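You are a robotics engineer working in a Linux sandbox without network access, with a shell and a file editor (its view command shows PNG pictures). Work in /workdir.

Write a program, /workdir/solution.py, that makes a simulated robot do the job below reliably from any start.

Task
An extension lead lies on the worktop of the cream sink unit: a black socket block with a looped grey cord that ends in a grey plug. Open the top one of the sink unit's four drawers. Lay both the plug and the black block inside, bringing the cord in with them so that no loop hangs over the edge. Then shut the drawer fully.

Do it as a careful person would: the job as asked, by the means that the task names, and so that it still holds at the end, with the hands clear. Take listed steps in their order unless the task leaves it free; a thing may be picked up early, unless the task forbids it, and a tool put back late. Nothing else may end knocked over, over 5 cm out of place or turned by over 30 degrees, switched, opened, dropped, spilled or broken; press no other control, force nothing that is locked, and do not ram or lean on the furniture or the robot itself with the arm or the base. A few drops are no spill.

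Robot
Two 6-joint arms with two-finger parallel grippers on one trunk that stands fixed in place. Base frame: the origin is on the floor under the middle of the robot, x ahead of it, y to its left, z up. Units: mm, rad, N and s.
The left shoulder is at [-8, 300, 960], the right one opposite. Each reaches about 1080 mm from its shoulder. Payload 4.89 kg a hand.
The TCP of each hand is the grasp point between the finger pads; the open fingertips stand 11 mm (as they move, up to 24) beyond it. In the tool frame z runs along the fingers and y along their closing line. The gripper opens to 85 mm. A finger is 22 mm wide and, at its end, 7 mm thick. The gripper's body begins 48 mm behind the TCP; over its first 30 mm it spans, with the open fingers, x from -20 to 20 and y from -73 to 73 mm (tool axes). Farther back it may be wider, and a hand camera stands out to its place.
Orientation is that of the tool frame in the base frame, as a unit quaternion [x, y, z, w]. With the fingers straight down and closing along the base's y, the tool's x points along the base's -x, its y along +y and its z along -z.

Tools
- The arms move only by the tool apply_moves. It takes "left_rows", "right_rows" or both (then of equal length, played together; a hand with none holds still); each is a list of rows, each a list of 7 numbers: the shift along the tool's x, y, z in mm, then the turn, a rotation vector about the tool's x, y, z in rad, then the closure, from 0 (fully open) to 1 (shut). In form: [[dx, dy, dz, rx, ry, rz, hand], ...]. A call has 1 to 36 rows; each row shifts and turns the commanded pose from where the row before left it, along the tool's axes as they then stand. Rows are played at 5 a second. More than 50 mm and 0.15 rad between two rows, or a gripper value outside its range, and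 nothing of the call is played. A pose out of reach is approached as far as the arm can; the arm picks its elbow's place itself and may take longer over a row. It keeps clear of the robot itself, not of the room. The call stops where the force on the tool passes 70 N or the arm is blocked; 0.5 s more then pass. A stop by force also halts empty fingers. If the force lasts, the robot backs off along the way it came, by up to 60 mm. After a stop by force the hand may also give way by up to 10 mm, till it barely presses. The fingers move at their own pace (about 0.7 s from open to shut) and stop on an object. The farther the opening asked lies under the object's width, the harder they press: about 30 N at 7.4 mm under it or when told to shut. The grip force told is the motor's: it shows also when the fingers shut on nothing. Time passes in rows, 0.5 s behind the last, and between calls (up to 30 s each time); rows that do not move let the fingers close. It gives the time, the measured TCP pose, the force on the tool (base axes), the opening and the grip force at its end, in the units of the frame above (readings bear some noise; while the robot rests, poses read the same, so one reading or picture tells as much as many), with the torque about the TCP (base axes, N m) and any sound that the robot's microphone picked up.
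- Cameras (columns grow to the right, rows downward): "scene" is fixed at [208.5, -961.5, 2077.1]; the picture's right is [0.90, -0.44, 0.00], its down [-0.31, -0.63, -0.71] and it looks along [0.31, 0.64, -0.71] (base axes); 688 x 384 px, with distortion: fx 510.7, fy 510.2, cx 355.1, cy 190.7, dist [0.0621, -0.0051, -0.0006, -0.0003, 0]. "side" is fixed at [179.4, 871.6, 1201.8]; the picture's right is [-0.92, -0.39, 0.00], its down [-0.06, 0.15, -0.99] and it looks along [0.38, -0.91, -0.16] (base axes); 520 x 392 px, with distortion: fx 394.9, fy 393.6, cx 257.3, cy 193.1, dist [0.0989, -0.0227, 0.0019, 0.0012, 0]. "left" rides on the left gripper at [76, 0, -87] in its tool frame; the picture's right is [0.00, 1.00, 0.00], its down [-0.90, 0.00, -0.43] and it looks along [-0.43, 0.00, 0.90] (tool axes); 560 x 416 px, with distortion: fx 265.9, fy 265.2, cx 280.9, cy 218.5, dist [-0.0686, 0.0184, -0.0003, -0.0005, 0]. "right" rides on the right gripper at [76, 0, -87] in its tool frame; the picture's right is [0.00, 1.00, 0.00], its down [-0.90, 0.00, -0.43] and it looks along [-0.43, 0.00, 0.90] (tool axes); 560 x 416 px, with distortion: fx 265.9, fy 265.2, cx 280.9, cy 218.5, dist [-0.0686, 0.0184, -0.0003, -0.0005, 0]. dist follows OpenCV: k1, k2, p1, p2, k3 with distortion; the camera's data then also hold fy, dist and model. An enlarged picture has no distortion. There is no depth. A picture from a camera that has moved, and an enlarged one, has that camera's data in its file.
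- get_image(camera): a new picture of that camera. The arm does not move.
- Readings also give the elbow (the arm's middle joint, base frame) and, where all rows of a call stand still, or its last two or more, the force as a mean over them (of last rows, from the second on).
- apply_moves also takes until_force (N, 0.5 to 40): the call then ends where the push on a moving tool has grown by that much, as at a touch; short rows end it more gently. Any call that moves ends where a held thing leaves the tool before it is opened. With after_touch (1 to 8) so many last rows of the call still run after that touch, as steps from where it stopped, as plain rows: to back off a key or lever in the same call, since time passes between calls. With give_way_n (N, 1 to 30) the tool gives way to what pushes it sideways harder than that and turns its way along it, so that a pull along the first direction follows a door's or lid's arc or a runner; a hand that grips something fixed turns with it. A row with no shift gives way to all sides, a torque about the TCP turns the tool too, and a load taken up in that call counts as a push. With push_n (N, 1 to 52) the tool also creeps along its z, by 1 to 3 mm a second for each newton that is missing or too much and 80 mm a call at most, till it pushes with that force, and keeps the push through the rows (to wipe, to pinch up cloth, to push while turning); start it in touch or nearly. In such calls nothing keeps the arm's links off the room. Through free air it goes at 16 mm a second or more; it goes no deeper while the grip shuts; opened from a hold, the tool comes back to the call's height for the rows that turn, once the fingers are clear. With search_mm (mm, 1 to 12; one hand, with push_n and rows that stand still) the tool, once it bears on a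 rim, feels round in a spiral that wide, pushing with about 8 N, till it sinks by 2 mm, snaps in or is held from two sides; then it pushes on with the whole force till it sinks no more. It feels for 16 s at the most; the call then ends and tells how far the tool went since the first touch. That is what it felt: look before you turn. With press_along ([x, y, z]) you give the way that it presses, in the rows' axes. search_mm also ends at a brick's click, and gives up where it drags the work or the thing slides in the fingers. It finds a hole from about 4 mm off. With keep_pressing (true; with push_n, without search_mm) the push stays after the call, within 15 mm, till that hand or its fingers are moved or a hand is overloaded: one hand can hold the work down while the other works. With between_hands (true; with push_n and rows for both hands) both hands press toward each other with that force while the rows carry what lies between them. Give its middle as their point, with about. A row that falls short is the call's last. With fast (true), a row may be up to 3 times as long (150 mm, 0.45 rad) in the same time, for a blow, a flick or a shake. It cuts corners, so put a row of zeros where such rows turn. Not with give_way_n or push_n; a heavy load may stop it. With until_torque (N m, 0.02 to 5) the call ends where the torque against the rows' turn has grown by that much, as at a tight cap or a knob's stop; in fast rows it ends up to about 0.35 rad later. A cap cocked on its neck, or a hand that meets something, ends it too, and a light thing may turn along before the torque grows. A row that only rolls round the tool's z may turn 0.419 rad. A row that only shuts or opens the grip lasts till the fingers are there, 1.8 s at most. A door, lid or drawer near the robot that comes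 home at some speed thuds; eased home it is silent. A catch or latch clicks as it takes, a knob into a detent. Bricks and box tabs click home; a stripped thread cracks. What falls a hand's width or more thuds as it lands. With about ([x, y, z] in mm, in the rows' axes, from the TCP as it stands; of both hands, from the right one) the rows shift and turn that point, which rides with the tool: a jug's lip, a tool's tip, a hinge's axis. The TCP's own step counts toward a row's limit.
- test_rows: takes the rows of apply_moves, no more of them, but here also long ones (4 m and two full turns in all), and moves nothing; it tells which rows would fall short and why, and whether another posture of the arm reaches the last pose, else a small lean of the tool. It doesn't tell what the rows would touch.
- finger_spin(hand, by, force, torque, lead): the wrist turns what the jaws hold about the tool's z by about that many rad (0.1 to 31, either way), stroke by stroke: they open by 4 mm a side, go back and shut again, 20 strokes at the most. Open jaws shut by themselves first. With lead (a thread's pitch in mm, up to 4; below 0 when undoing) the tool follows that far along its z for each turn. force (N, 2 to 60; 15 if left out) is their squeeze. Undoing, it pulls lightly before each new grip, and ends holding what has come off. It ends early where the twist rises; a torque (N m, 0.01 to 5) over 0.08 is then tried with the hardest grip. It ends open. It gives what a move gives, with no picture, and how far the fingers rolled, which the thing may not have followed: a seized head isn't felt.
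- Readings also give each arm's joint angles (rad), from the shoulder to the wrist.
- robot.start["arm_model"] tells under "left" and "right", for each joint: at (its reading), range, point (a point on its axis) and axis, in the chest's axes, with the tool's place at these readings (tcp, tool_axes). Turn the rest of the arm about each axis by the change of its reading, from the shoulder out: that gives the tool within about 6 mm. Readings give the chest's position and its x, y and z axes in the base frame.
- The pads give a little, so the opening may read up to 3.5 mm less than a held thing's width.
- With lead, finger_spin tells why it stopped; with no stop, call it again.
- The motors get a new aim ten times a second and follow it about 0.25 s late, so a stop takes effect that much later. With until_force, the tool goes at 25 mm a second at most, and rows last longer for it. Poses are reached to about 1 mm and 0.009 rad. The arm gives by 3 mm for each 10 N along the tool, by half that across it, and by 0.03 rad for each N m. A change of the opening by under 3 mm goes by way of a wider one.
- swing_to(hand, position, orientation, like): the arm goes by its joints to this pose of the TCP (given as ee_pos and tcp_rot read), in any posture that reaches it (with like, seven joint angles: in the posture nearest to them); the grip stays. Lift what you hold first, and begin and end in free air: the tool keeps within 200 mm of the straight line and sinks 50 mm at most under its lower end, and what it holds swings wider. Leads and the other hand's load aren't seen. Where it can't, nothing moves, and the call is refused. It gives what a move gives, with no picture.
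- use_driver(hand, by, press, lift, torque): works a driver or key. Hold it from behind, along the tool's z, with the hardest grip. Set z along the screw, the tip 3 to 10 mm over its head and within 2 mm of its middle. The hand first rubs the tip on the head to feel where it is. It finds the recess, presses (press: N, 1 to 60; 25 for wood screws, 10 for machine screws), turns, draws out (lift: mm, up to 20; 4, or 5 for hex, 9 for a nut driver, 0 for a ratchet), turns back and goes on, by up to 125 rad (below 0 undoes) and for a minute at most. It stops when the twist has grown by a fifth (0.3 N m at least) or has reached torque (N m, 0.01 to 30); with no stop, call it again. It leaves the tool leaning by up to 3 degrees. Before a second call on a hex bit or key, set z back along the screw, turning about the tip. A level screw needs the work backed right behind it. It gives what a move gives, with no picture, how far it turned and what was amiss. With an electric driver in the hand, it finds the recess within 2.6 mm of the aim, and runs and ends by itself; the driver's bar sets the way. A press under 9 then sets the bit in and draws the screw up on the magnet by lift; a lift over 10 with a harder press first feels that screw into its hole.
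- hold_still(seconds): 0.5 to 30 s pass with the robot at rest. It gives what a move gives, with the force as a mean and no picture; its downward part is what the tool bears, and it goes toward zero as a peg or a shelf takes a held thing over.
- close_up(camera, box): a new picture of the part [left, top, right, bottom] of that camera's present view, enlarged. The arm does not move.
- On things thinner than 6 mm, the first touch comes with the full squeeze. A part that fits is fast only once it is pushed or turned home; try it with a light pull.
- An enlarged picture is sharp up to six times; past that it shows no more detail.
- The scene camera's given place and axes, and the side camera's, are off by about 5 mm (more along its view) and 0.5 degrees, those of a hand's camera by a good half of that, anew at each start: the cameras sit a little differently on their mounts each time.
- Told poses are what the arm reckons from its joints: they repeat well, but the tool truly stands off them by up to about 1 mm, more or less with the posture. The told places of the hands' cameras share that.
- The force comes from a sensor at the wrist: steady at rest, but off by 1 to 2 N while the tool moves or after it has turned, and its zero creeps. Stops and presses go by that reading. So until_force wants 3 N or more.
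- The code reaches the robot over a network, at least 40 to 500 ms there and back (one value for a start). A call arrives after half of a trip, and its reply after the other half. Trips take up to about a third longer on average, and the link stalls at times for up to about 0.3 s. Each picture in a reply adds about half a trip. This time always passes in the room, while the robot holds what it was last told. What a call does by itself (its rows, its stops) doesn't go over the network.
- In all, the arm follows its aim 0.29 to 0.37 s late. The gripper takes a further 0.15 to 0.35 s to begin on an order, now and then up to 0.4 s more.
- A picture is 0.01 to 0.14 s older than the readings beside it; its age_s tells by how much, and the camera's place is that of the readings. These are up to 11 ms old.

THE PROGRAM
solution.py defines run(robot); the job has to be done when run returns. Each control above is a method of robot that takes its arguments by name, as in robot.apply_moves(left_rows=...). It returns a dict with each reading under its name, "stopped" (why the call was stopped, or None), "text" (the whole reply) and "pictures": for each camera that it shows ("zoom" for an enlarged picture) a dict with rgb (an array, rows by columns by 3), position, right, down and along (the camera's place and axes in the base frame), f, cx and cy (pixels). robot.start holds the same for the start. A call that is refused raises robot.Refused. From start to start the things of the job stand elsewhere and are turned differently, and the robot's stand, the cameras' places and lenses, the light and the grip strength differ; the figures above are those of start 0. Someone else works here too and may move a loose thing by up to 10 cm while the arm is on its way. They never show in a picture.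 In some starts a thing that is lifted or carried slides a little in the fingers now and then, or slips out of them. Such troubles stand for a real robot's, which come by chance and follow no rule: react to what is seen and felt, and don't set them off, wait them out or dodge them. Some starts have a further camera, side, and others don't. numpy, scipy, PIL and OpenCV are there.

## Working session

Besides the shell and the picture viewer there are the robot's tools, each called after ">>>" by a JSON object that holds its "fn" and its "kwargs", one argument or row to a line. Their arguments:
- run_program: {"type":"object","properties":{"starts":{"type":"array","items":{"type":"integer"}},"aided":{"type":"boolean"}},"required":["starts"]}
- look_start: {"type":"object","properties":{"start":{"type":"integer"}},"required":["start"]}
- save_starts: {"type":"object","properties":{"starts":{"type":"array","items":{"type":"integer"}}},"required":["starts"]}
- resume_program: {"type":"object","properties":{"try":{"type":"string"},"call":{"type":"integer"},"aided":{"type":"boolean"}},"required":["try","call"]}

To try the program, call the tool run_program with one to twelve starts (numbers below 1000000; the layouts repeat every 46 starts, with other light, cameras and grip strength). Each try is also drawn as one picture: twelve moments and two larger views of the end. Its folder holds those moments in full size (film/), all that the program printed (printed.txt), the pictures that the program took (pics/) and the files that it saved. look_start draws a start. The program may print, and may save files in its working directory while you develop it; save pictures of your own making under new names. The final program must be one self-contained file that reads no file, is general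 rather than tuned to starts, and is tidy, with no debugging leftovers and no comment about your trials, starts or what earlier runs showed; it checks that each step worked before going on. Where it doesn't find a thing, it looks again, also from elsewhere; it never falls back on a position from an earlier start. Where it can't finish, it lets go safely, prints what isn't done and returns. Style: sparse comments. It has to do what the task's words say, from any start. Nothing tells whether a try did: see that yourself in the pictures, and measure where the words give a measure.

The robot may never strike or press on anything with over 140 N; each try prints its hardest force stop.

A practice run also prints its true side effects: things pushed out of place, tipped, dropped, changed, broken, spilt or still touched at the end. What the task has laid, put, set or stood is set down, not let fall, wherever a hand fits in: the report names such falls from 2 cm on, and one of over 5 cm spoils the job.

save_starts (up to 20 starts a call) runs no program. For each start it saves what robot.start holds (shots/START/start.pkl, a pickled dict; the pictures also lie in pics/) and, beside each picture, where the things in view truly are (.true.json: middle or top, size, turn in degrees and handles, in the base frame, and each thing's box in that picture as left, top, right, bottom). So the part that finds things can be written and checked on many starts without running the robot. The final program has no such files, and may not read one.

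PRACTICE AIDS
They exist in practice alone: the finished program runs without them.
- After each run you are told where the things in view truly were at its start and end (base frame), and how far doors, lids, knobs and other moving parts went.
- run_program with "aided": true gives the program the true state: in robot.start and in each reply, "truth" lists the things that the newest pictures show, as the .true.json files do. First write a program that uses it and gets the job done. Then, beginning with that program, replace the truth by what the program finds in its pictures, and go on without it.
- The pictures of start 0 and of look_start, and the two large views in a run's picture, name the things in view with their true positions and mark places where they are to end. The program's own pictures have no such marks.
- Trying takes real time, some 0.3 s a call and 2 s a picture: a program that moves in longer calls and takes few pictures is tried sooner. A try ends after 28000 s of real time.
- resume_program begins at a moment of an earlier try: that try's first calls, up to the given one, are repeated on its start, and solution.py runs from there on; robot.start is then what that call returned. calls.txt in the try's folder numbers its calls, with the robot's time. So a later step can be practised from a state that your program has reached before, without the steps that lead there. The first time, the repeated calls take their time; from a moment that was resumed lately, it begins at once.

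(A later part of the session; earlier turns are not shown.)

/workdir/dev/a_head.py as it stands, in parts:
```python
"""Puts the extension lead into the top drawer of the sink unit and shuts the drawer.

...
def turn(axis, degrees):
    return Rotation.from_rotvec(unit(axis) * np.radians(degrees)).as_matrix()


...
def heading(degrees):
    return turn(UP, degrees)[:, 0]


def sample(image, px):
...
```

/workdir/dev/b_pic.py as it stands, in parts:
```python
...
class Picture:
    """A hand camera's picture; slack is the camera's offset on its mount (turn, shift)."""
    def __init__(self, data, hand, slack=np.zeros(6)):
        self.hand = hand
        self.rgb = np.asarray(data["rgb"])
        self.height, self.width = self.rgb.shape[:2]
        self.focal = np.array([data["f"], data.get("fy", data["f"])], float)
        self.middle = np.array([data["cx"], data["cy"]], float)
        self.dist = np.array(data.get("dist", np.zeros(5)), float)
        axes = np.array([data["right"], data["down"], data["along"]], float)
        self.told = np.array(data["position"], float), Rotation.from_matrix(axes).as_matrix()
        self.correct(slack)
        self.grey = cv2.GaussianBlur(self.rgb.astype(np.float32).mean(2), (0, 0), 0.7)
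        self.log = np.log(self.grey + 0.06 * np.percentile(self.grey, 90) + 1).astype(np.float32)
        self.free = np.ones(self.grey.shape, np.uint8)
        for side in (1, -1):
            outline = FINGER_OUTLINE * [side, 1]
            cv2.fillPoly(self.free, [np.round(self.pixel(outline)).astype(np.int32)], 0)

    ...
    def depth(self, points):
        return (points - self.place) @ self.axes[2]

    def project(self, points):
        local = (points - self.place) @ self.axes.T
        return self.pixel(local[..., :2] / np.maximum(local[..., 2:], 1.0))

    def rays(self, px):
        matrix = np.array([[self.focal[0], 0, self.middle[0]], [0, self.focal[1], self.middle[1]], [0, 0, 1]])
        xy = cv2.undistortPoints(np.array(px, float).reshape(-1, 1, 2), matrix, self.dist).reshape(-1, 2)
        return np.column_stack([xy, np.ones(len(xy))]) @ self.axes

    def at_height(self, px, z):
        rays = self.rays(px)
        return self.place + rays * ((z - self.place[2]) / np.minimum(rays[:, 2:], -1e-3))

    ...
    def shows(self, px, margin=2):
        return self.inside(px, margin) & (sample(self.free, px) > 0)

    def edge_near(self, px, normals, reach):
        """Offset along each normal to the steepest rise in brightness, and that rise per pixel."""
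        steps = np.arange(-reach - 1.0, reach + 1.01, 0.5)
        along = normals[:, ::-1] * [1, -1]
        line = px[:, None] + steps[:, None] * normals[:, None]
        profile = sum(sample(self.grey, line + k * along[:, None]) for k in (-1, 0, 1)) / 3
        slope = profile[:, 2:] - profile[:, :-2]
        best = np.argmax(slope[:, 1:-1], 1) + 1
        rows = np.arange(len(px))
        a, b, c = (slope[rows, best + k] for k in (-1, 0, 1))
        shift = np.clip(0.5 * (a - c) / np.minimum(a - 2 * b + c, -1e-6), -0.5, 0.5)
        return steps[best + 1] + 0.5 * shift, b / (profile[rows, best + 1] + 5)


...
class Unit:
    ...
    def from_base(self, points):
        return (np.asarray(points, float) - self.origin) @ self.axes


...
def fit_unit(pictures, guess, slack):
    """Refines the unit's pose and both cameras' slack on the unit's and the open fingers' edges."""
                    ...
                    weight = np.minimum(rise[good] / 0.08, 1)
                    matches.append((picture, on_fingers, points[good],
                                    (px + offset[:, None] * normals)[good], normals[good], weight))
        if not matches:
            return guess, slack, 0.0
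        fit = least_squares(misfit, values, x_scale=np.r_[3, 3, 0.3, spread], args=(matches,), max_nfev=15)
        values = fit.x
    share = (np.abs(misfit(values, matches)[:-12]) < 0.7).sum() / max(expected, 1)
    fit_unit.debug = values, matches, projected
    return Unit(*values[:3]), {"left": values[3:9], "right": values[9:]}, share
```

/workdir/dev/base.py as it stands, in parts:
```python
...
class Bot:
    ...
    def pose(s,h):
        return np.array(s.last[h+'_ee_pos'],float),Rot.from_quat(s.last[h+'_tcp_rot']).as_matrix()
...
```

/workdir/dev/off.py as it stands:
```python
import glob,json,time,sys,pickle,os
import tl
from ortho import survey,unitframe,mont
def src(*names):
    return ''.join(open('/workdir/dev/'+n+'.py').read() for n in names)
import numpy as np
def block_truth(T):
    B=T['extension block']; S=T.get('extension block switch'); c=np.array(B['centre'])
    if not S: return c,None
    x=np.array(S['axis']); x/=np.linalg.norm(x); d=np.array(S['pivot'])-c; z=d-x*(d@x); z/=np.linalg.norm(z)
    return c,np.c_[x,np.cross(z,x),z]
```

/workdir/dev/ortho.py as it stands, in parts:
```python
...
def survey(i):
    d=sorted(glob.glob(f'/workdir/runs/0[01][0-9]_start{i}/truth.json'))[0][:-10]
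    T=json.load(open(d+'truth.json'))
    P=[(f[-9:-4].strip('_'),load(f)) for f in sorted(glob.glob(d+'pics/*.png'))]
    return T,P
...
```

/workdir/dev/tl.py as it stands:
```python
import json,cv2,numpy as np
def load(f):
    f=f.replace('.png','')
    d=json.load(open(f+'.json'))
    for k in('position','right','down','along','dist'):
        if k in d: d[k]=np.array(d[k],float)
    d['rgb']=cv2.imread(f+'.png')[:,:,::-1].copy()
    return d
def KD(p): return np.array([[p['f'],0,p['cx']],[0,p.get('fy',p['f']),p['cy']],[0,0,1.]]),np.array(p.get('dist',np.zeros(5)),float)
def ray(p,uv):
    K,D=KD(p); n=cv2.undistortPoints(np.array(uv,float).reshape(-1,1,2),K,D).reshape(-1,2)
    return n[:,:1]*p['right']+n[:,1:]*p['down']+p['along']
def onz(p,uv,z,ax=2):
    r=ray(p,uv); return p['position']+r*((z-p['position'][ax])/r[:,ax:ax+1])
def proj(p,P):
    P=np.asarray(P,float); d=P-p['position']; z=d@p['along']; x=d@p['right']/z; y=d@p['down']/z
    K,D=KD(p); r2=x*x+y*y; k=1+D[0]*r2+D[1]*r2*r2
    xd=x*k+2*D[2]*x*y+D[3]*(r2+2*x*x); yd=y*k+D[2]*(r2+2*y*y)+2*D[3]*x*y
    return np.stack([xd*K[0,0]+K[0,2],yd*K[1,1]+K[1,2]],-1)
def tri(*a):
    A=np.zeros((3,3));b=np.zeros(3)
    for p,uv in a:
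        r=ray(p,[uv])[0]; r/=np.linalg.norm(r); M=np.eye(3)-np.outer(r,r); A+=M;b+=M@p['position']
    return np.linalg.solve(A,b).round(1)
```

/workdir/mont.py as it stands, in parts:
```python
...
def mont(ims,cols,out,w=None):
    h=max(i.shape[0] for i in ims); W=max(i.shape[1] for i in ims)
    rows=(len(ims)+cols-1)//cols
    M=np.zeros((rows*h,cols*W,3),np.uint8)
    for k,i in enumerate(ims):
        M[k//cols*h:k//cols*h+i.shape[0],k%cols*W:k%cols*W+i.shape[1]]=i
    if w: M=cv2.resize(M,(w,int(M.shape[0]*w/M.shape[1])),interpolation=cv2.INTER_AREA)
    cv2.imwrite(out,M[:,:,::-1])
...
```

View /workdir/v/m.png

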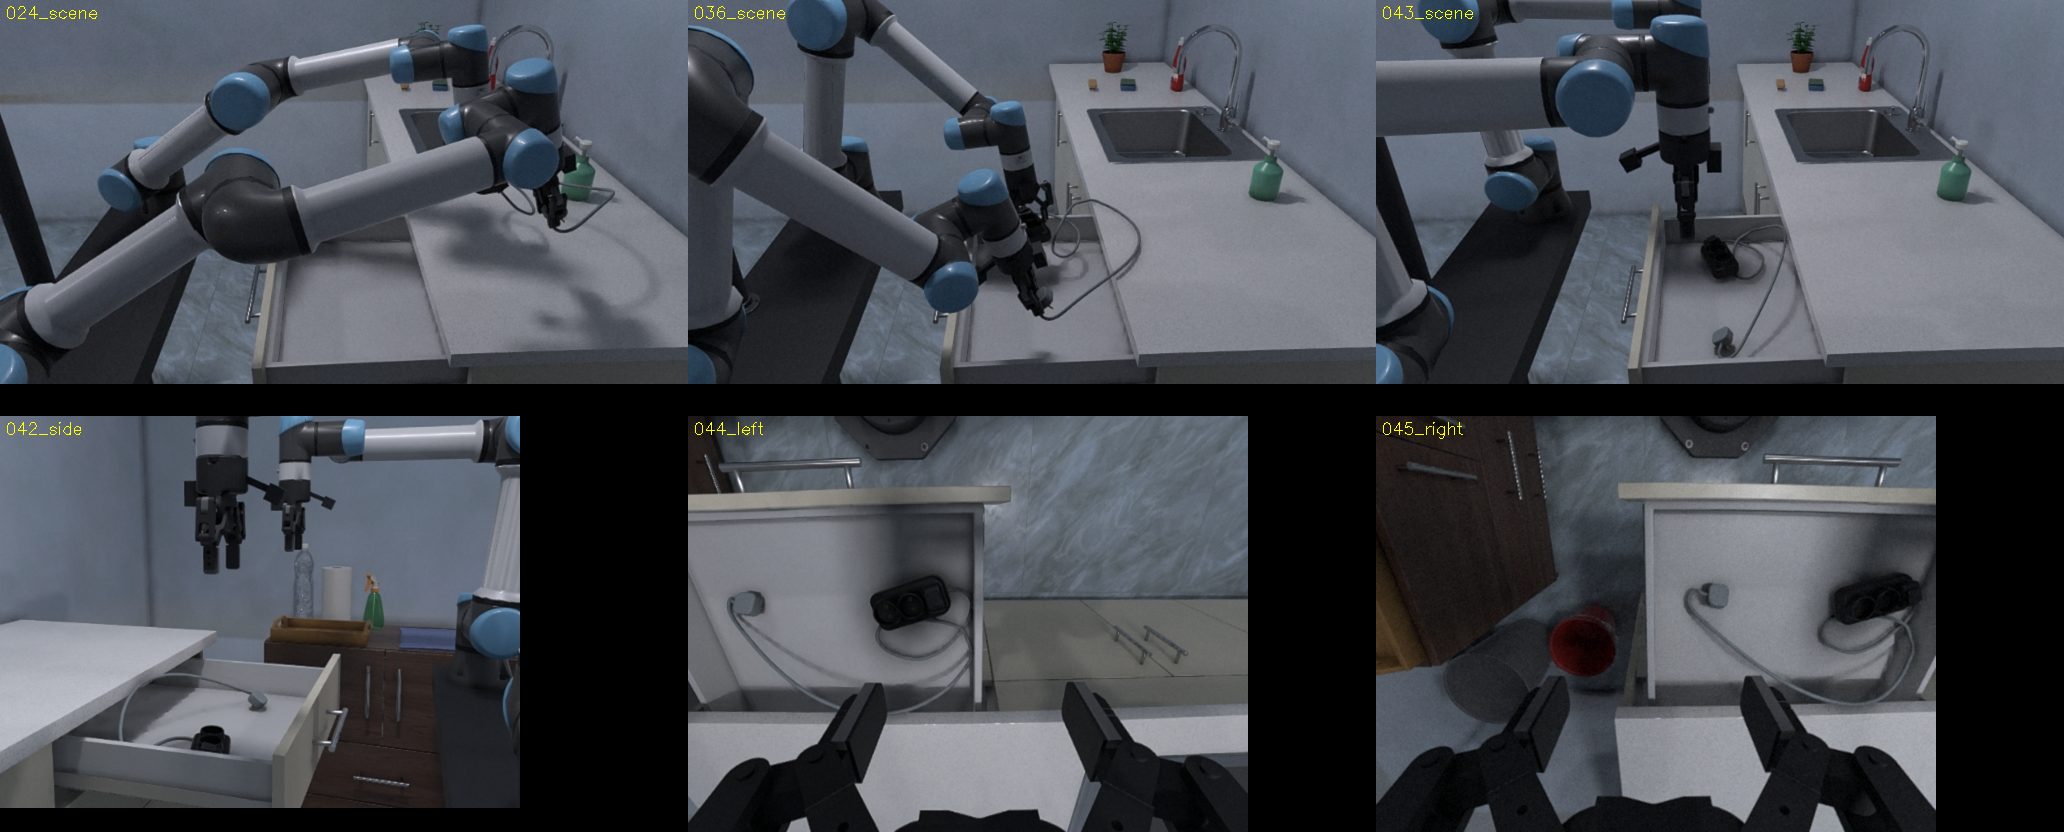

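```bash
cd /workdir/dev; python3 - <<'E'
s=open('b_pic.py').read()
s=s.replace("    fit_unit.debug = values, matches, projected\n","")
s=s.replace("""        self.log = np.log(self.grey + 0.06 * np.percentile(self.grey, 90) + 1).astype(np.float32)
        self.free""","""        self.grey /= max(np.percentile(self.grey[:self.height * 2 // 3], 90), 1.0)
        self.log = np.log(self.grey + 0.07)
        self.free""")
s=s.replace("b / (profile[rows, best + 1] + 5)","b / (profile[rows, best + 1] + 0.035)")
open('b_pic.py','w').write(s)
E
cat > c_block.py <<'E'


# ---------------------------------------------------------------- the block

def rounded(x0, x1, half_width, radius, heights):
    a = np.radians(np.arange(0, 360, 15) + 7.5)
    x = np.where(np.cos(a) > 0, x1 - radius, x0 + radius) + radius * np.cos(a)
    y = np.sign(np.sin(a)) * (half_width - radius) + radius * np.sin(a)
    return np.vstack([np.column_stack([x, y, np.full_like(x, z)]) for z in heights])


BLOCK_SHAPE = np.vstack([rounded(-67.5, 67.5, 36, 18, (-19, -1)), rounded(-64, 64, 32.5, 15, (-23, 3)),
                         rounded(-62, 30, 23, 23, (19,)), rounded(32, 61, 19, 6, (19,)),
                         rounded(35, 57, 13, 2, (30,))])


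class Block:
    """x runs to the cord's end of the block and z out of its sockets."""

    def __init__(self, place, axes):
        self.place, self.axes = np.array(place, float), axes

    def moved(self, step):
        return Block(self.place + step[:3], Rotation.from_rotvec(step[3:]).as_matrix() @ self.axes)

    def to_base(self, points):
        return self.place + np.asarray(points, float) @ self.axes.T

    def gap_to(self, points):
        local = (points - self.place) @ self.axes
        return np.linalg.norm(np.maximum(np.abs(local) - [67.5, 36, 23], 0), axis=-1)

    def outline(self, picture, count=64):
        """Points of the shape on its outline in the picture, their pixels and the outward normals."""
        px = picture.project(self.to_base(BLOCK_SHAPE))
        hull = cv2.convexHull(px.astype(np.float32), returnPoints=False)[:, 0]
        hull = np.append(hull, hull[0])
        run = np.r_[0, np.cumsum(np.linalg.norm(np.diff(px[hull], axis=0), axis=1))]
        at = np.linspace(0, run[-1], count, endpoint=False)
        points = np.column_stack([np.interp(at, run, BLOCK_SHAPE[hull, k]) for k in range(3)])
        px = picture.project(self.to_base(points))
        normals = (np.roll(px, -1, 0) - np.roll(px, 1, 0))[:, ::-1] * [1, -1]
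        return points, px, normals / (np.linalg.norm(normals, axis=1, keepdims=True) + 1e-9)


def block_edges(pictures, block, reach):
    """Where each picture shows the block's outline, and how many points of it were in view."""
    matches, expected = [], 0
    for picture in pictures:
        if picture.depth(block.place) < 90:
            continue
        points, px, normals = block.outline(picture)
        scale = picture.focal[0] / picture.depth(block.place)
        offset, rise = picture.edge_near(px, normals, int(np.ceil(reach * scale)))
        found = px + offset[:, None] * normals
        shown = picture.shows(px, 6) & picture.shows(px + 6 * normals)
        good = shown & (rise > 0.08) & (sample(picture.grey, found - 3 * normals) < 0.45)
        expected += shown.sum()
        matches.append((picture, points[good], found[good], normals[good] / scale))
    return matches, expected


def fit_block(pictures, block, reaches):
    """Refines the block's pose; also gives the share of its outline that the pictures bear out."""
    def gaps(pose):
        return np.concatenate([((picture.project(pose.to_base(points)) - found) * normals).sum(1)
                               for picture, points, found, normals in matches] + [[]])

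    size = np.diag([1, 1, 1, 0.02, 0.02, 0.02])
    for reach in reaches:
        matches, expected = block_edges(pictures, block, reach)
        for _ in range(3):
            now = gaps(block)
            slopes = np.column_stack([gaps(block.moved(0.1 * step)) - now for step in size]) / 0.1
            weighted = slopes.T / (1 + (4 * now / reach) ** 2)
            block = block.moved(size @ np.linalg.solve(weighted @ slopes + np.eye(6), -weighted @ now))
    return block, np.sum(1 / (1 + (gaps(block) / 1.2) ** 2)) / max(expected, 40)


def carve(pictures, points, image_of, least=2):
    """For each point the values, in rising order, of the pictures that show it; NaN for the others."""
    values = []
    for picture in pictures:
        px = picture.project(points)
        shown = picture.shows(px) & (picture.depth(points) > 60)
        values.append(np.where(shown, sample(image_of(picture), px), np.nan))
    values = np.sort(values, axis=0)
    values[:, np.isfinite(values).sum(0) < least] = np.nan
    return values


def find_block(pictures, plane, cell=5.0):
    """The block, looked for near a grid of points, and how well it fits."""
    brightest = np.fmax.reduce(carve(pictures, plane, lambda picture: picture.grey))
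    dark = np.nan_to_num(np.clip((0.55 - brightest) / 0.25, 0, 1)).astype(np.float32)
    mass = cv2.GaussianBlur(dark, (0, 0), 25 / cell, borderType=cv2.BORDER_CONSTANT)
    peak = np.unravel_index(np.argmax(mass), mass.shape)
    if mass[peak] < 0.1:
        return None, 0.0
    place = plane[peak]
    for _ in range(3):
        weights = (dark * (np.linalg.norm(plane - place, axis=2) < 85)).ravel() + 1e-9
        place = np.average(plane.reshape(-1, 3), 0, weights)
    along = np.linalg.eigh(np.cov(plane.reshape(-1, 3)[:, :2].T, aweights=weights))[1][:, 1]
    yaw = np.degrees(np.arctan2(along[1], along[0]))
    tries = [fit_block(pictures, Block(place + UP * lift, turn(UP, yaw + end) @ turn((1, 0, 0), roll)), (16, 10, 6))
             for end in (0, 180)
             for roll, lift in ((0, 0), (180, 8), (130, 12), (-130, 12), (75, 15), (-75, 15))]
    tries = sorted(tries, key=lambda fit: -fit[1])[:4]
    return max((fit_block(pictures, block, (6, 4, 4)) for block, _ in tries), key=lambda fit: fit[1])
E
cat >> off.py <<'E'
def grid(U,ur,vr,z,cell=5.):
    u,v=np.meshgrid(np.arange(*ur,cell),np.arange(*vr,cell),indexing='ij')
    return U.to_base(np.stack([u,v,np.full_like(u,z)],-1))
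E
cat > t6.py <<'E'
from off import *
exec(src('a_head','b_pic','c_block'))
np.set_printoptions(precision=1,suppress=True,linewidth=200)
cal=pickle.load(open('cal.pkl','rb'))
for i in range(46):
    T,P=survey(i); c,R=block_truth(T); U=Unit(*cal[i][0])
    pics=[Picture(p,n,cal[i][1][n]) for n,p in P[4:] if n in HANDS]
    t=time.time(); B,sc=find_block(pics,grid(U,(-40,620),(-340,560),933))
    if B is None: print(i,None); continue
    ang=lambda a,b:np.degrees(np.arccos(np.clip(a@b,-1,1)))
    print(i,'%.2f'%sc,B.place-c,'tilt %d/%d'%(ang(B.axes[:,2],UP),T['extension block']['tilt']),'x %.0f'%ang(B.axes[:,0]*[1,1,0]/np.hypot(*B.axes[:2,0]),heading(T['extension block']['yaw'])), '' if R is None else 'z %.0f'%ang(B.axes[:,2],R[:,2]),'low %.0f'%(B.to_base(BLOCK_SHAPE)[:,2].min()-910),'%.1fs'%(time.time()-t))
E
python3 t6.py
```

```text
0 0.60 [ 1.5 -0.6 -2.8] tilt 173/172 x 1  low -4 0.7s
1 0.59 [ 1.8 -0.5 -3.4] tilt 11/8 x 2 z 5 low -8 0.7s
2 0.53 [ 0.   0.1 -3.3] tilt 128/129 x 2 z 1 low -2 0.6s
3 0.63 [-0.7 -0.7 -0.2] tilt 3/0 x 1 z 5 low -4 0.9s
4 0.58 [ 3.3  0.9 -0.4] tilt 3/5 x 0 z 2 low 1 0.6s
5 0.47 [ 2.3 -3.7  9.6] tilt 24/178 x 7  low -3 0.6s
6 0.60 [ 4.5 -1.9 -3.6] tilt 7/0 x 0 z 8 low -8 0.6s
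7 0.54 [ 1.6 -1.5 -0.1] tilt 8/0 x 1 z 10 low -5 0.6s
8 0.50 [-0.9  0.1 -3.8] tilt 131/133 x 2 z 2 low -3 0.7s
9 0.65 [ 3.8 -2.5 -2.8] tilt 10/4 x 0 z 10 low -6 0.6s
10 0.41 [ 5.4  1.7 -9.9] tilt 13/9 x 6 z 20 low -8 0.7s
11 0.65 [ 1.  -0.8 -0.6] tilt 2/0 x 0 z 2 low -3 0.8s
12 0.59 [ 1.2  1.4 -2.1] tilt 1/1 x 0 z 3 low -2 0.6s
13 0.67 [ 2.4 -2.2 -1.8] tilt 2/0 x 0 z 3 low -5 0.7s
14 0.69 [ 0.1 -0.5 -0.6] tilt 2/0 x 1 z 4 low -3 0.7s
15 0.61 [ 1.8 -1.1 -1.9] tilt 3/0 x 0 z 4 low -6 0.6s
16 0.70 [ 0.8  0.3 -0.7] tilt 3/5 x 0 z 4 low 0 0.7s
17 0.57 [-0.5 -0.3  1. ] tilt 136/142 x 1 z 6 low 2 0.7s
18 0.50 [-0.6 -1.9  0.6] tilt 1/4 x 4 z 6 low 4 0.6s
19 0.45 [-3.1 -1.5  0.2] tilt 10/8 x 1 z 4 low 2 0.6s
20 0.58 [ 1.2 -1.4  0.1] tilt 7/4 x 180 z 7 low -3 0.7s
21 0.62 [ 0.9 -0.2 -0.9] tilt 4/0 x 1 z 4 low -4 0.7s
22 0.55 [ 2.8 -1.8 -2.1] tilt 0/4 x 0 z 3 low 5 0.6s
23 0.60 [ 1.2 -1.9 -1.1] tilt 8/0 x 0 z 8 low -7 0.6s
24 0.49 [ 1.7  1.4 -5.2] tilt 174/173 x 179 z 3 low -9 0.6s
25 0.65 [ 2.8 -2.5 -0.2] tilt 2/0 x 1 z 3 low -3 0.7s
26 0.58 [ 1.5 -0.9  2.4] tilt 4/2 x 179 z 4 low -0 0.6s
27 0.55 [ 1.  -0.6  0.6] tilt 3/5 x 0 z 1 low 2 0.7s
28 0.57 [ 1.6 -0.2 -3.3] tilt 176/174 x 1 z 4 low -3 0.7s
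29 0.58 [ 0.7 -0.2  0. ] tilt 2/7 x 0 z 7 low 8 0.7s
30 0.55 [-0.5  1.7 -1.1] tilt 86/90 x 2 z 4 low -4 0.6s
31 0.64 [ 1.  -0.5 -1. ] tilt 3/0 x 1 z 3 low -4 0.6s
32 0.63 [ 1.1  0.9 -1.3] tilt 3/3 x 0 z 2 low -0 0.6s
33 0.62 [ 2.4  0.9 -0.1] tilt 16/15 x 0 z 2 low -1 0.7s
34 0.63 [ 0.7 -0.7 -0.3] tilt 2/4 x 0 z 2 low 1 0.7s
35 0.69 [ 1.4  0.  -1.5] tilt 1/0 x 1 z 3 low -4 0.7s
36 0.32 [ -99.6 -117.9  177.7] tilt 82/170 x 60  low -2 0.6s
37 0.70 [ 0.2 -1.6 -1.4] tilt 2/0 x 0 z 3 low -5 0.7s
38 0.37 [316.6 477.7 -11.6] tilt 8/101 x 55 z 105 low -1 0.7s
39 0.57 [ 0.8  0.9 -1.6] tilt 3/0 x 1 z 4 low -5 0.7s
40 0.60 [ 2.8 -2.4 -4.1] tilt 5/0 x 2 z 7 low -10 0.7s
41 0.57 [-5.9  3.9  1.9] tilt 67/150 x 1  low -7 0.7s
42 0.58 [ 1.3 -1.6 -0.4] tilt 3/0 x 0 z 3 low -4 0.7s
43 0.47 [ 1.7  0.5 -5.6] tilt 92/95 x 2 z 3 low -5 0.7s
44 0.59 [ 1.8 -1.4 -1.3] tilt 3/6 x 1 z 4 low 3 0.7s
45 0.51 [-2.9 -0.3 -0.5] tilt 134/135 x 2 z 3 low -0 0.8s
```

```bash
cd /workdir/dev; cat > t7.py <<'E'
from off import *
exec(src('a_head','b_pic','c_block'))
np.set_printoptions(precision=1,suppress=True,linewidth=200)
cal=pickle.load(open('cal.pkl','rb'))
def shape(p):
    r,z0,z1,ins,zt,sx0,sx1,sr,sz,hx0,hx1,hw,hz,kx0,kx1,kw,kz,L,W=p
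    return np.vstack([rounded(-L,L,W,r,(z0,z1)),rounded(-L+ins,L-ins,W-ins,r-ins,(-23,zt)),rounded(sx0,sx1,sr,sr,(sz,)),rounded(hx0,hx1,hw,6,(hz,)),rounded(kx0,kx1,kw,2,(kz,))])
p0=np.array([18,-19,-1,3.5,3,-62,30,23,19,32,61,19,19,35,57,13,30,67.5,36.]);p=p0.copy()
D=[]
for i in range(46):
    T,P=survey(i); c,R=block_truth(T)
    if R is None: continue
    pics=[Picture(q,n,cal[i][1][n]) for n,q in P[4:] if n in HANDS]
    for k in (7,11):
        z=Picture(P[k][1],'left',cal[i][1]['left']); z.free[:]=1; pics.append(z)
    D.append([pics,Block(c,R)])
def weights(block,pic,pts):
    pass
for it in range(4):
    BLOCK_SHAPE=shape(p); M=[]
    for d in D:
        pics,B=d
        m,_=block_edges(pics,B,5)
        for pic,pts,found,nor in m:
            if len(pts): M.append((pic,B,found,nor))
    def res(p):
        S=shape(p); out=[]
        for pic,B,found,nor in M:
            px=pic.project(B.to_base(S)); out.append((nor@px.T).max(1)-(found*nor).sum(1))
        return np.r_[np.concatenate(out),(p-p0)*0.5]
    f=least_squares(res,p,loss='cauchy',f_scale=1.0,max_nfev=6,diff_step=0.01); p=f.x; print(p,np.median(np.abs(f.fun)),np.median(f.fun))
BLOCK_SHAPE=shape(p)
ims=[]
for k in (0,1,3,5,6,7,18,25):
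    pics,B=D[k]; z=pics[-1]; im=(255*(z.rgb/255.)**0.5).astype('uint8')
    for q in z.project(B.to_base(BLOCK_SHAPE)): cv2.circle(im,tuple(np.round(q).astype(int).tolist()),1,(255,255,0),-1)
    ims.append(im)
mont(ims,4,'/workdir/v/m.png')
E
python3 t7.py
```

```text
[ 18.6 -18.8   1.4   7.8   3.  -60.8  39.   19.8  21.1  32.   61.3  19.6  17.9  34.7  57.4  11.7  29.   66.2  34.7] 0.9775851371468889 -0.04422072127731269
[ 18.5 -18.9   1.5   8.7   3.  -60.5  -6.1  19.8  21.5  32.   60.3  17.8  22.2  32.8  57.   10.1  29.5  66.1  34.7] 0.9435434200075861 -0.04207528891357981
[ 18.5 -18.9   1.4   8.8   3.  -60.5  -7.9  20.1  21.5  32.   60.4  18.2  21.8  35.3  57.    9.7  29.5  66.2  34.7] 0.9418161794034461 -0.04208254537927303
[ 18.5 -18.9   1.4   8.8   3.  -60.4  -8.   20.2  21.6  32.   60.4  18.3  21.9  35.4  57.2   9.5  29.2  66.1  34.7] 0.9352559410500589 -0.04262870759308157
```

View /workdir/v/m.png

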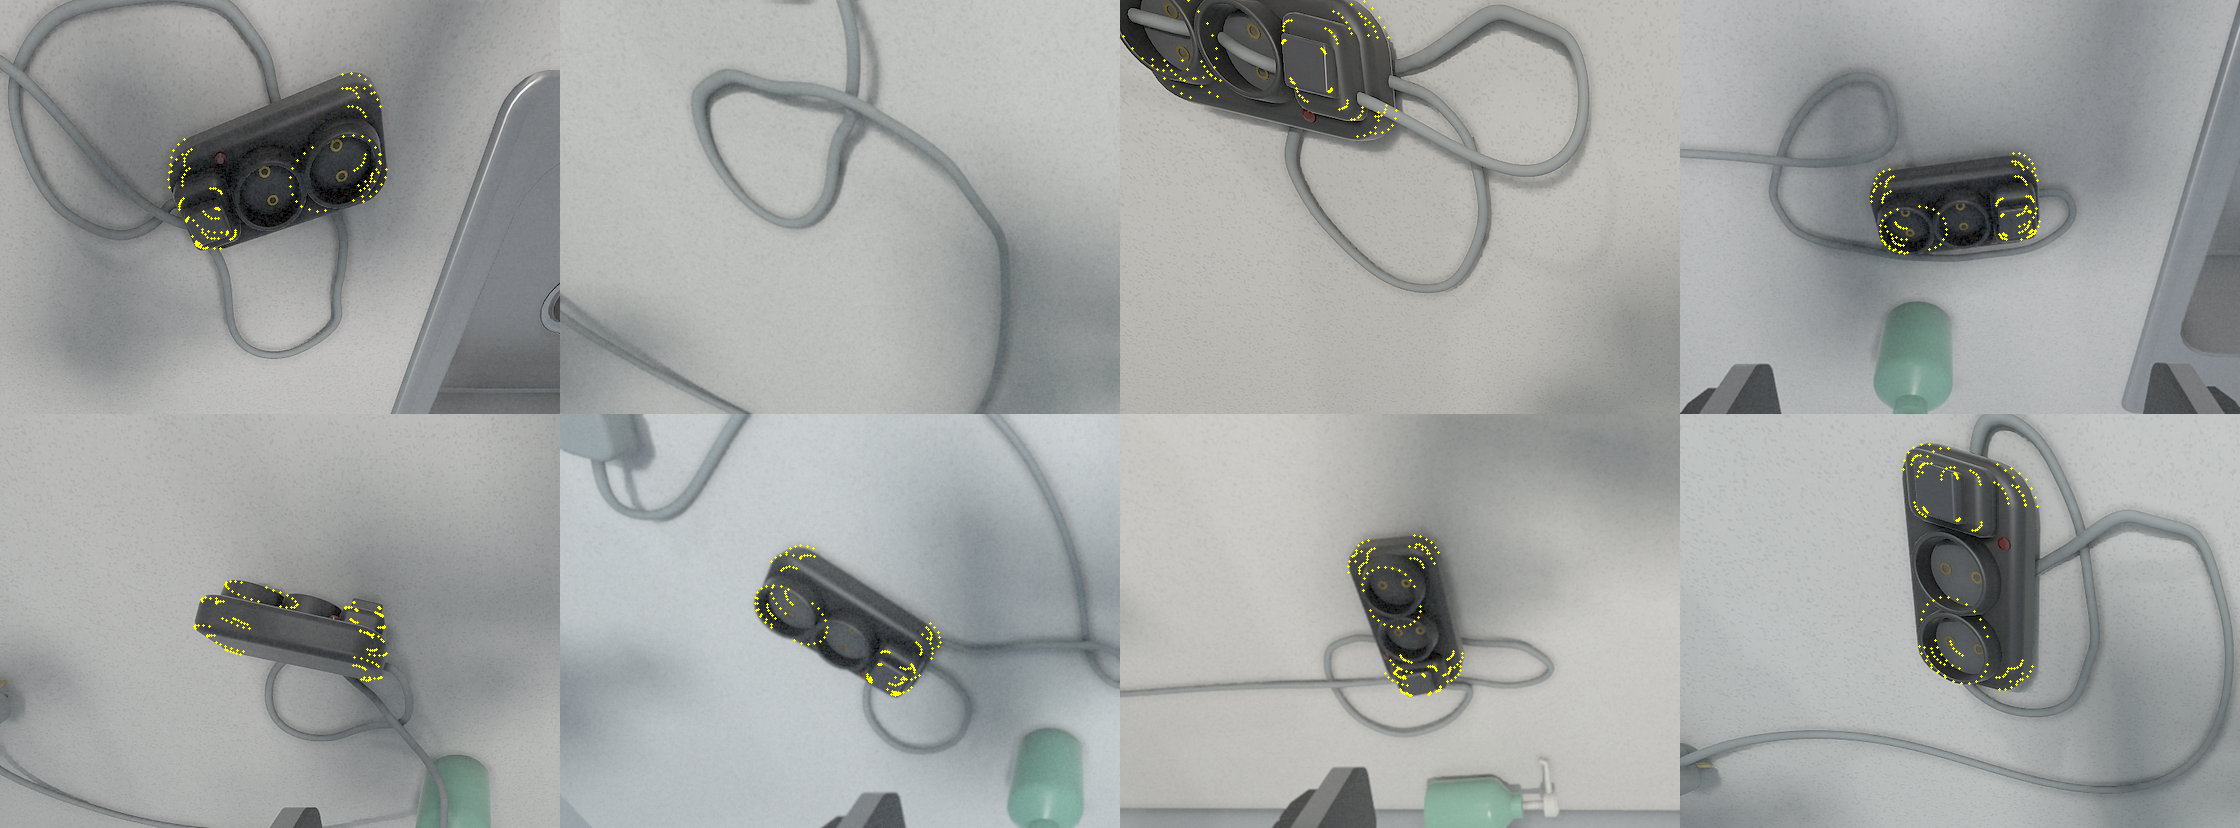

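```bash
cd /workdir/dev; python3 - <<'E'
s=open('c_block.py').read()
a=s.index('BLOCK_SHAPE =');b=s.index('class Block')
s=s[:a]+'''BLOCK_SHAPE = np.vstack([rounded(-66.3, 66.3, 35, 18.5, (-19, 1.5)), rounded(-59, 59, 28, 12, (-23,)),
                         rounded(-60.5, 30, 20, 20, (21.5,)), rounded(32, 60, 18, 6, (22,)),
                         rounded(35, 57, 10, 2, (29.5,))])


'''+s[b:]
open('c_block.py','w').write(s)
E
cat > d_cord.py <<'E'


# ---------------------------------------------------------------- the cord

def shifted(image, by):
    matrix = np.array([[1, 0, by[0]], [0, 1, by[1]]], float)
    return cv2.warpAffine(image, matrix, image.shape[::-1], flags=cv2.INTER_LINEAR | cv2.WARP_INVERSE_MAP,
                          borderMode=cv2.BORDER_REPLICATE)


def find_lines(picture):
    """Middle pixels of thin dark or bright lines, and maps of the distance to them and of their angle."""
    y, x = np.mgrid[-9:10, -9:10]
    strength, angle = np.zeros_like(picture.log), np.zeros_like(picture.log)
    for a in np.arange(12) * np.pi / 12:
        across = np.array([-np.sin(a), np.cos(a)])
        kernel = np.exp(-((x * np.cos(a) + y * np.sin(a)) / 3.5) ** 2 / 2 - (x * across[0] + y * across[1]) ** 2 / 1.5)
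        smooth = cv2.filter2D(picture.log, -1, kernel / kernel.sum())
        for half in (3.5, 5.5, 8.5):
            core = (smooth + shifted(smooth, across * half * 0.3) + shifted(smooth, -across * half * 0.3)) / 3
            one, other = shifted(smooth, across * half), shifted(smooth, -across * half)
            dark, bright = np.minimum(one, other) - core, 0.5 * (core - np.maximum(one, other))
            value = np.maximum(dark, bright * (core < -0.1))
            angle[value > strength] = a
            strength = np.maximum(strength, value)
    doubled = cv2.GaussianBlur(strength[..., None] ** 2 * np.dstack([np.cos(2 * angle), np.sin(2 * angle)]), (0, 0), 2)
    angle = np.arctan2(doubled[..., 1], doubled[..., 0]) / 2
    strength = cv2.GaussianBlur(strength, (0, 0), 1.0)
    px = np.argwhere((strength > 0.035) & (picture.free > 0) & (picture.grey > 0.12))[:, ::-1]
    across = np.column_stack([-np.sin(angle[px[:, 1], px[:, 0]]), np.cos(angle[px[:, 1], px[:, 0]])])
    peak = np.all([sample(strength, px) >= sample(strength, px + k * across) for k in (-2, -1, 1, 2)], 0)
    middles = np.zeros(strength.shape, np.uint8)
    middles[px[peak, 1], px[peak, 0]] = 1
    _, labels, stats, _ = cv2.connectedComponentsWithStats(cv2.dilate(middles, np.ones((2, 2))))
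    middles &= np.hypot(stats[:, 2], stats[:, 3])[labels] > 14
    return np.argwhere(middles)[:, ::-1].astype(float), cv2.distanceTransform(1 - middles, cv2.DIST_L2, 5), doubled


def line_planes(picture, doubled, px):
    """Normals of the planes through the camera that hold the picture's lines at these pixels."""
    value = sample(doubled, px)
    angle = np.arctan2(value[:, 1], value[:, 0]) / 2
    normals = np.cross(picture.rays(px), picture.rays(px + np.column_stack([np.cos(angle), np.sin(angle)])))
    return normals / np.linalg.norm(normals, axis=1, keepdims=True)


def find_cord(pictures, heights, allowed, hidden=lambda picture, points: False):
    """Points on thin lines that the pictures agree on, and the lines' directions there."""
    lines = [find_lines(picture) for picture in pictures]
    found = []
    for index, own in enumerate(pictures):
        starts = lines[index][0][::2]
        if not len(starts):
            continue
        points = np.stack([own.at_height(starts, z) for z in heights], 1).reshape(-1, 3)
        ray = np.repeat(np.arange(len(starts)), len(heights))
        keep = allowed(points) & ~np.asarray(hidden(own, points), bool)
        points, ray = points[keep], ray[keep]
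        if not len(points):
            continue
        pixels = [picture.project(points) for picture in pictures]
        shown = np.array([picture.shows(px) & ~np.asarray(hidden(picture, points), bool)
                          for picture, px in zip(pictures, pixels)])
        near = shown * np.array([np.exp(-(sample(line[1], px) * picture.depth(points) / picture.focal[0] / 5) ** 2)
                                 for picture, px, line in zip(pictures, pixels, lines)])
        keep = near.sum(0) > np.maximum(2.2, 0.5 * shown.sum(0))
        if not keep.any():
            continue
        points, ray, near, shown = points[keep], ray[keep], near[:, keep], shown[:, keep]
        planes = np.array([line_planes(picture, line[2], np.clip(px[keep], -50, 700))
                           for picture, px, line in zip(pictures, pixels, lines)])
        ways = np.linalg.eigh(np.einsum("vn,vni,vnj->nij", near, planes, planes))[1][..., 0]
        votes = (near * np.exp(-(np.einsum("vni,ni->vn", planes, ways) / 0.2) ** 2)).sum(0)
        score = votes - 0.5 * shown.sum(0)
        order = np.lexsort((-score, ray))
        best = order[np.r_[True, np.diff(ray[order]) > 0]]
        best = best[(score[best] > 0) & (votes[best] > 2.2)]
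        found.append(np.column_stack([points[best], ways[best], np.full(len(best), index)]))
    found = np.vstack(found + [np.zeros((0, 7))])
    near = cKDTree(found[:, :3]).query_ball_point(found[:, :3], 6.0)
    found = found[np.array([len(set(found[others, 6])) >= 3 for others in near], bool)]
    return found[:, :3], found[:, 3:6]
E
cat >> off.py <<'E'
import cv2
def hcol(z,lo,hi):
    return cv2.applyColorMap(np.clip((np.asarray(z)-lo)/(hi-lo)*255,0,255).astype(np.uint8)[:,None],cv2.COLORMAP_JET)[:,0,::-1].tolist()
def topview(U,pts,lo,hi,ur=(-60,640),vr=(-380,700),res=2.5,bg=None):
    im=np.full((int((ur[1]-ur[0])/res),int((vr[1]-vr[0])/res),3),40,np.uint8) if bg is None else bg
    q=U.from_base(pts)
    if len(q):
        for p,c in zip(q,hcol(q[:,2],lo,hi)): cv2.circle(im,(int((vr[1]-p[1])/res),int((ur[1]-p[0])/res)),1,c,-1)
    return im
E
cat > t8.py <<'E'
from off import *
exec(src('a_head','b_pic','c_block','d_cord'))
cal=pickle.load(open('cal.pkl','rb'))
ims=[]
for i in map(int,sys.argv[1:]):
    T,P=survey(i); U=Unit(*cal[i][0])
    pics=[Picture(p,n,cal[i][1][n]) for n,p in P[4:] if n in HANDS]
    def allowed(p):
        q=U.from_base(p); return (q[:,0]>-60)&(q[:,0]<610)&(q[:,1]>-360)&(q[:,1]<560)
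    t=time.time(); pts,w=find_cord(pics,np.arange(908,1080,3.),allowed); print(i,len(pts),time.time()-t,T['extension lead']['top_z'],pts[:,2].max())
    p=pics[2]; im=p.rgb.copy(); m=find_lines(p)[0].astype(int); im[m[:,1],m[:,0]]=(255,0,0)
    tv=topview(U,pts,905,1030,res=1.93); cv2.putText(tv,str(i),(5,25),0,0.8,(255,255,0),2)
    ims+=[im[::-1,::-1],tv]
mont(ims,4,'/workdir/v/m.png')
E
python3 t8.py 0 2 3 5 8 13 19 24
```

```text
0 1711 3.6103010177612305 981.0 1079.0
2 2845 3.7289998531341553 972.0 1079.0
3 2098 3.2293179035186768 987.0 1079.0
5 1603 3.5027401447296143 976.0 1067.0
8 1659 3.208540678024292 1014.0 1079.0
13 1870 2.988375663757324 940.0 1061.0
19 1664 3.13114595413208 937.0 1079.0
24 2243 3.093670606613159 991.0 1079.0
```

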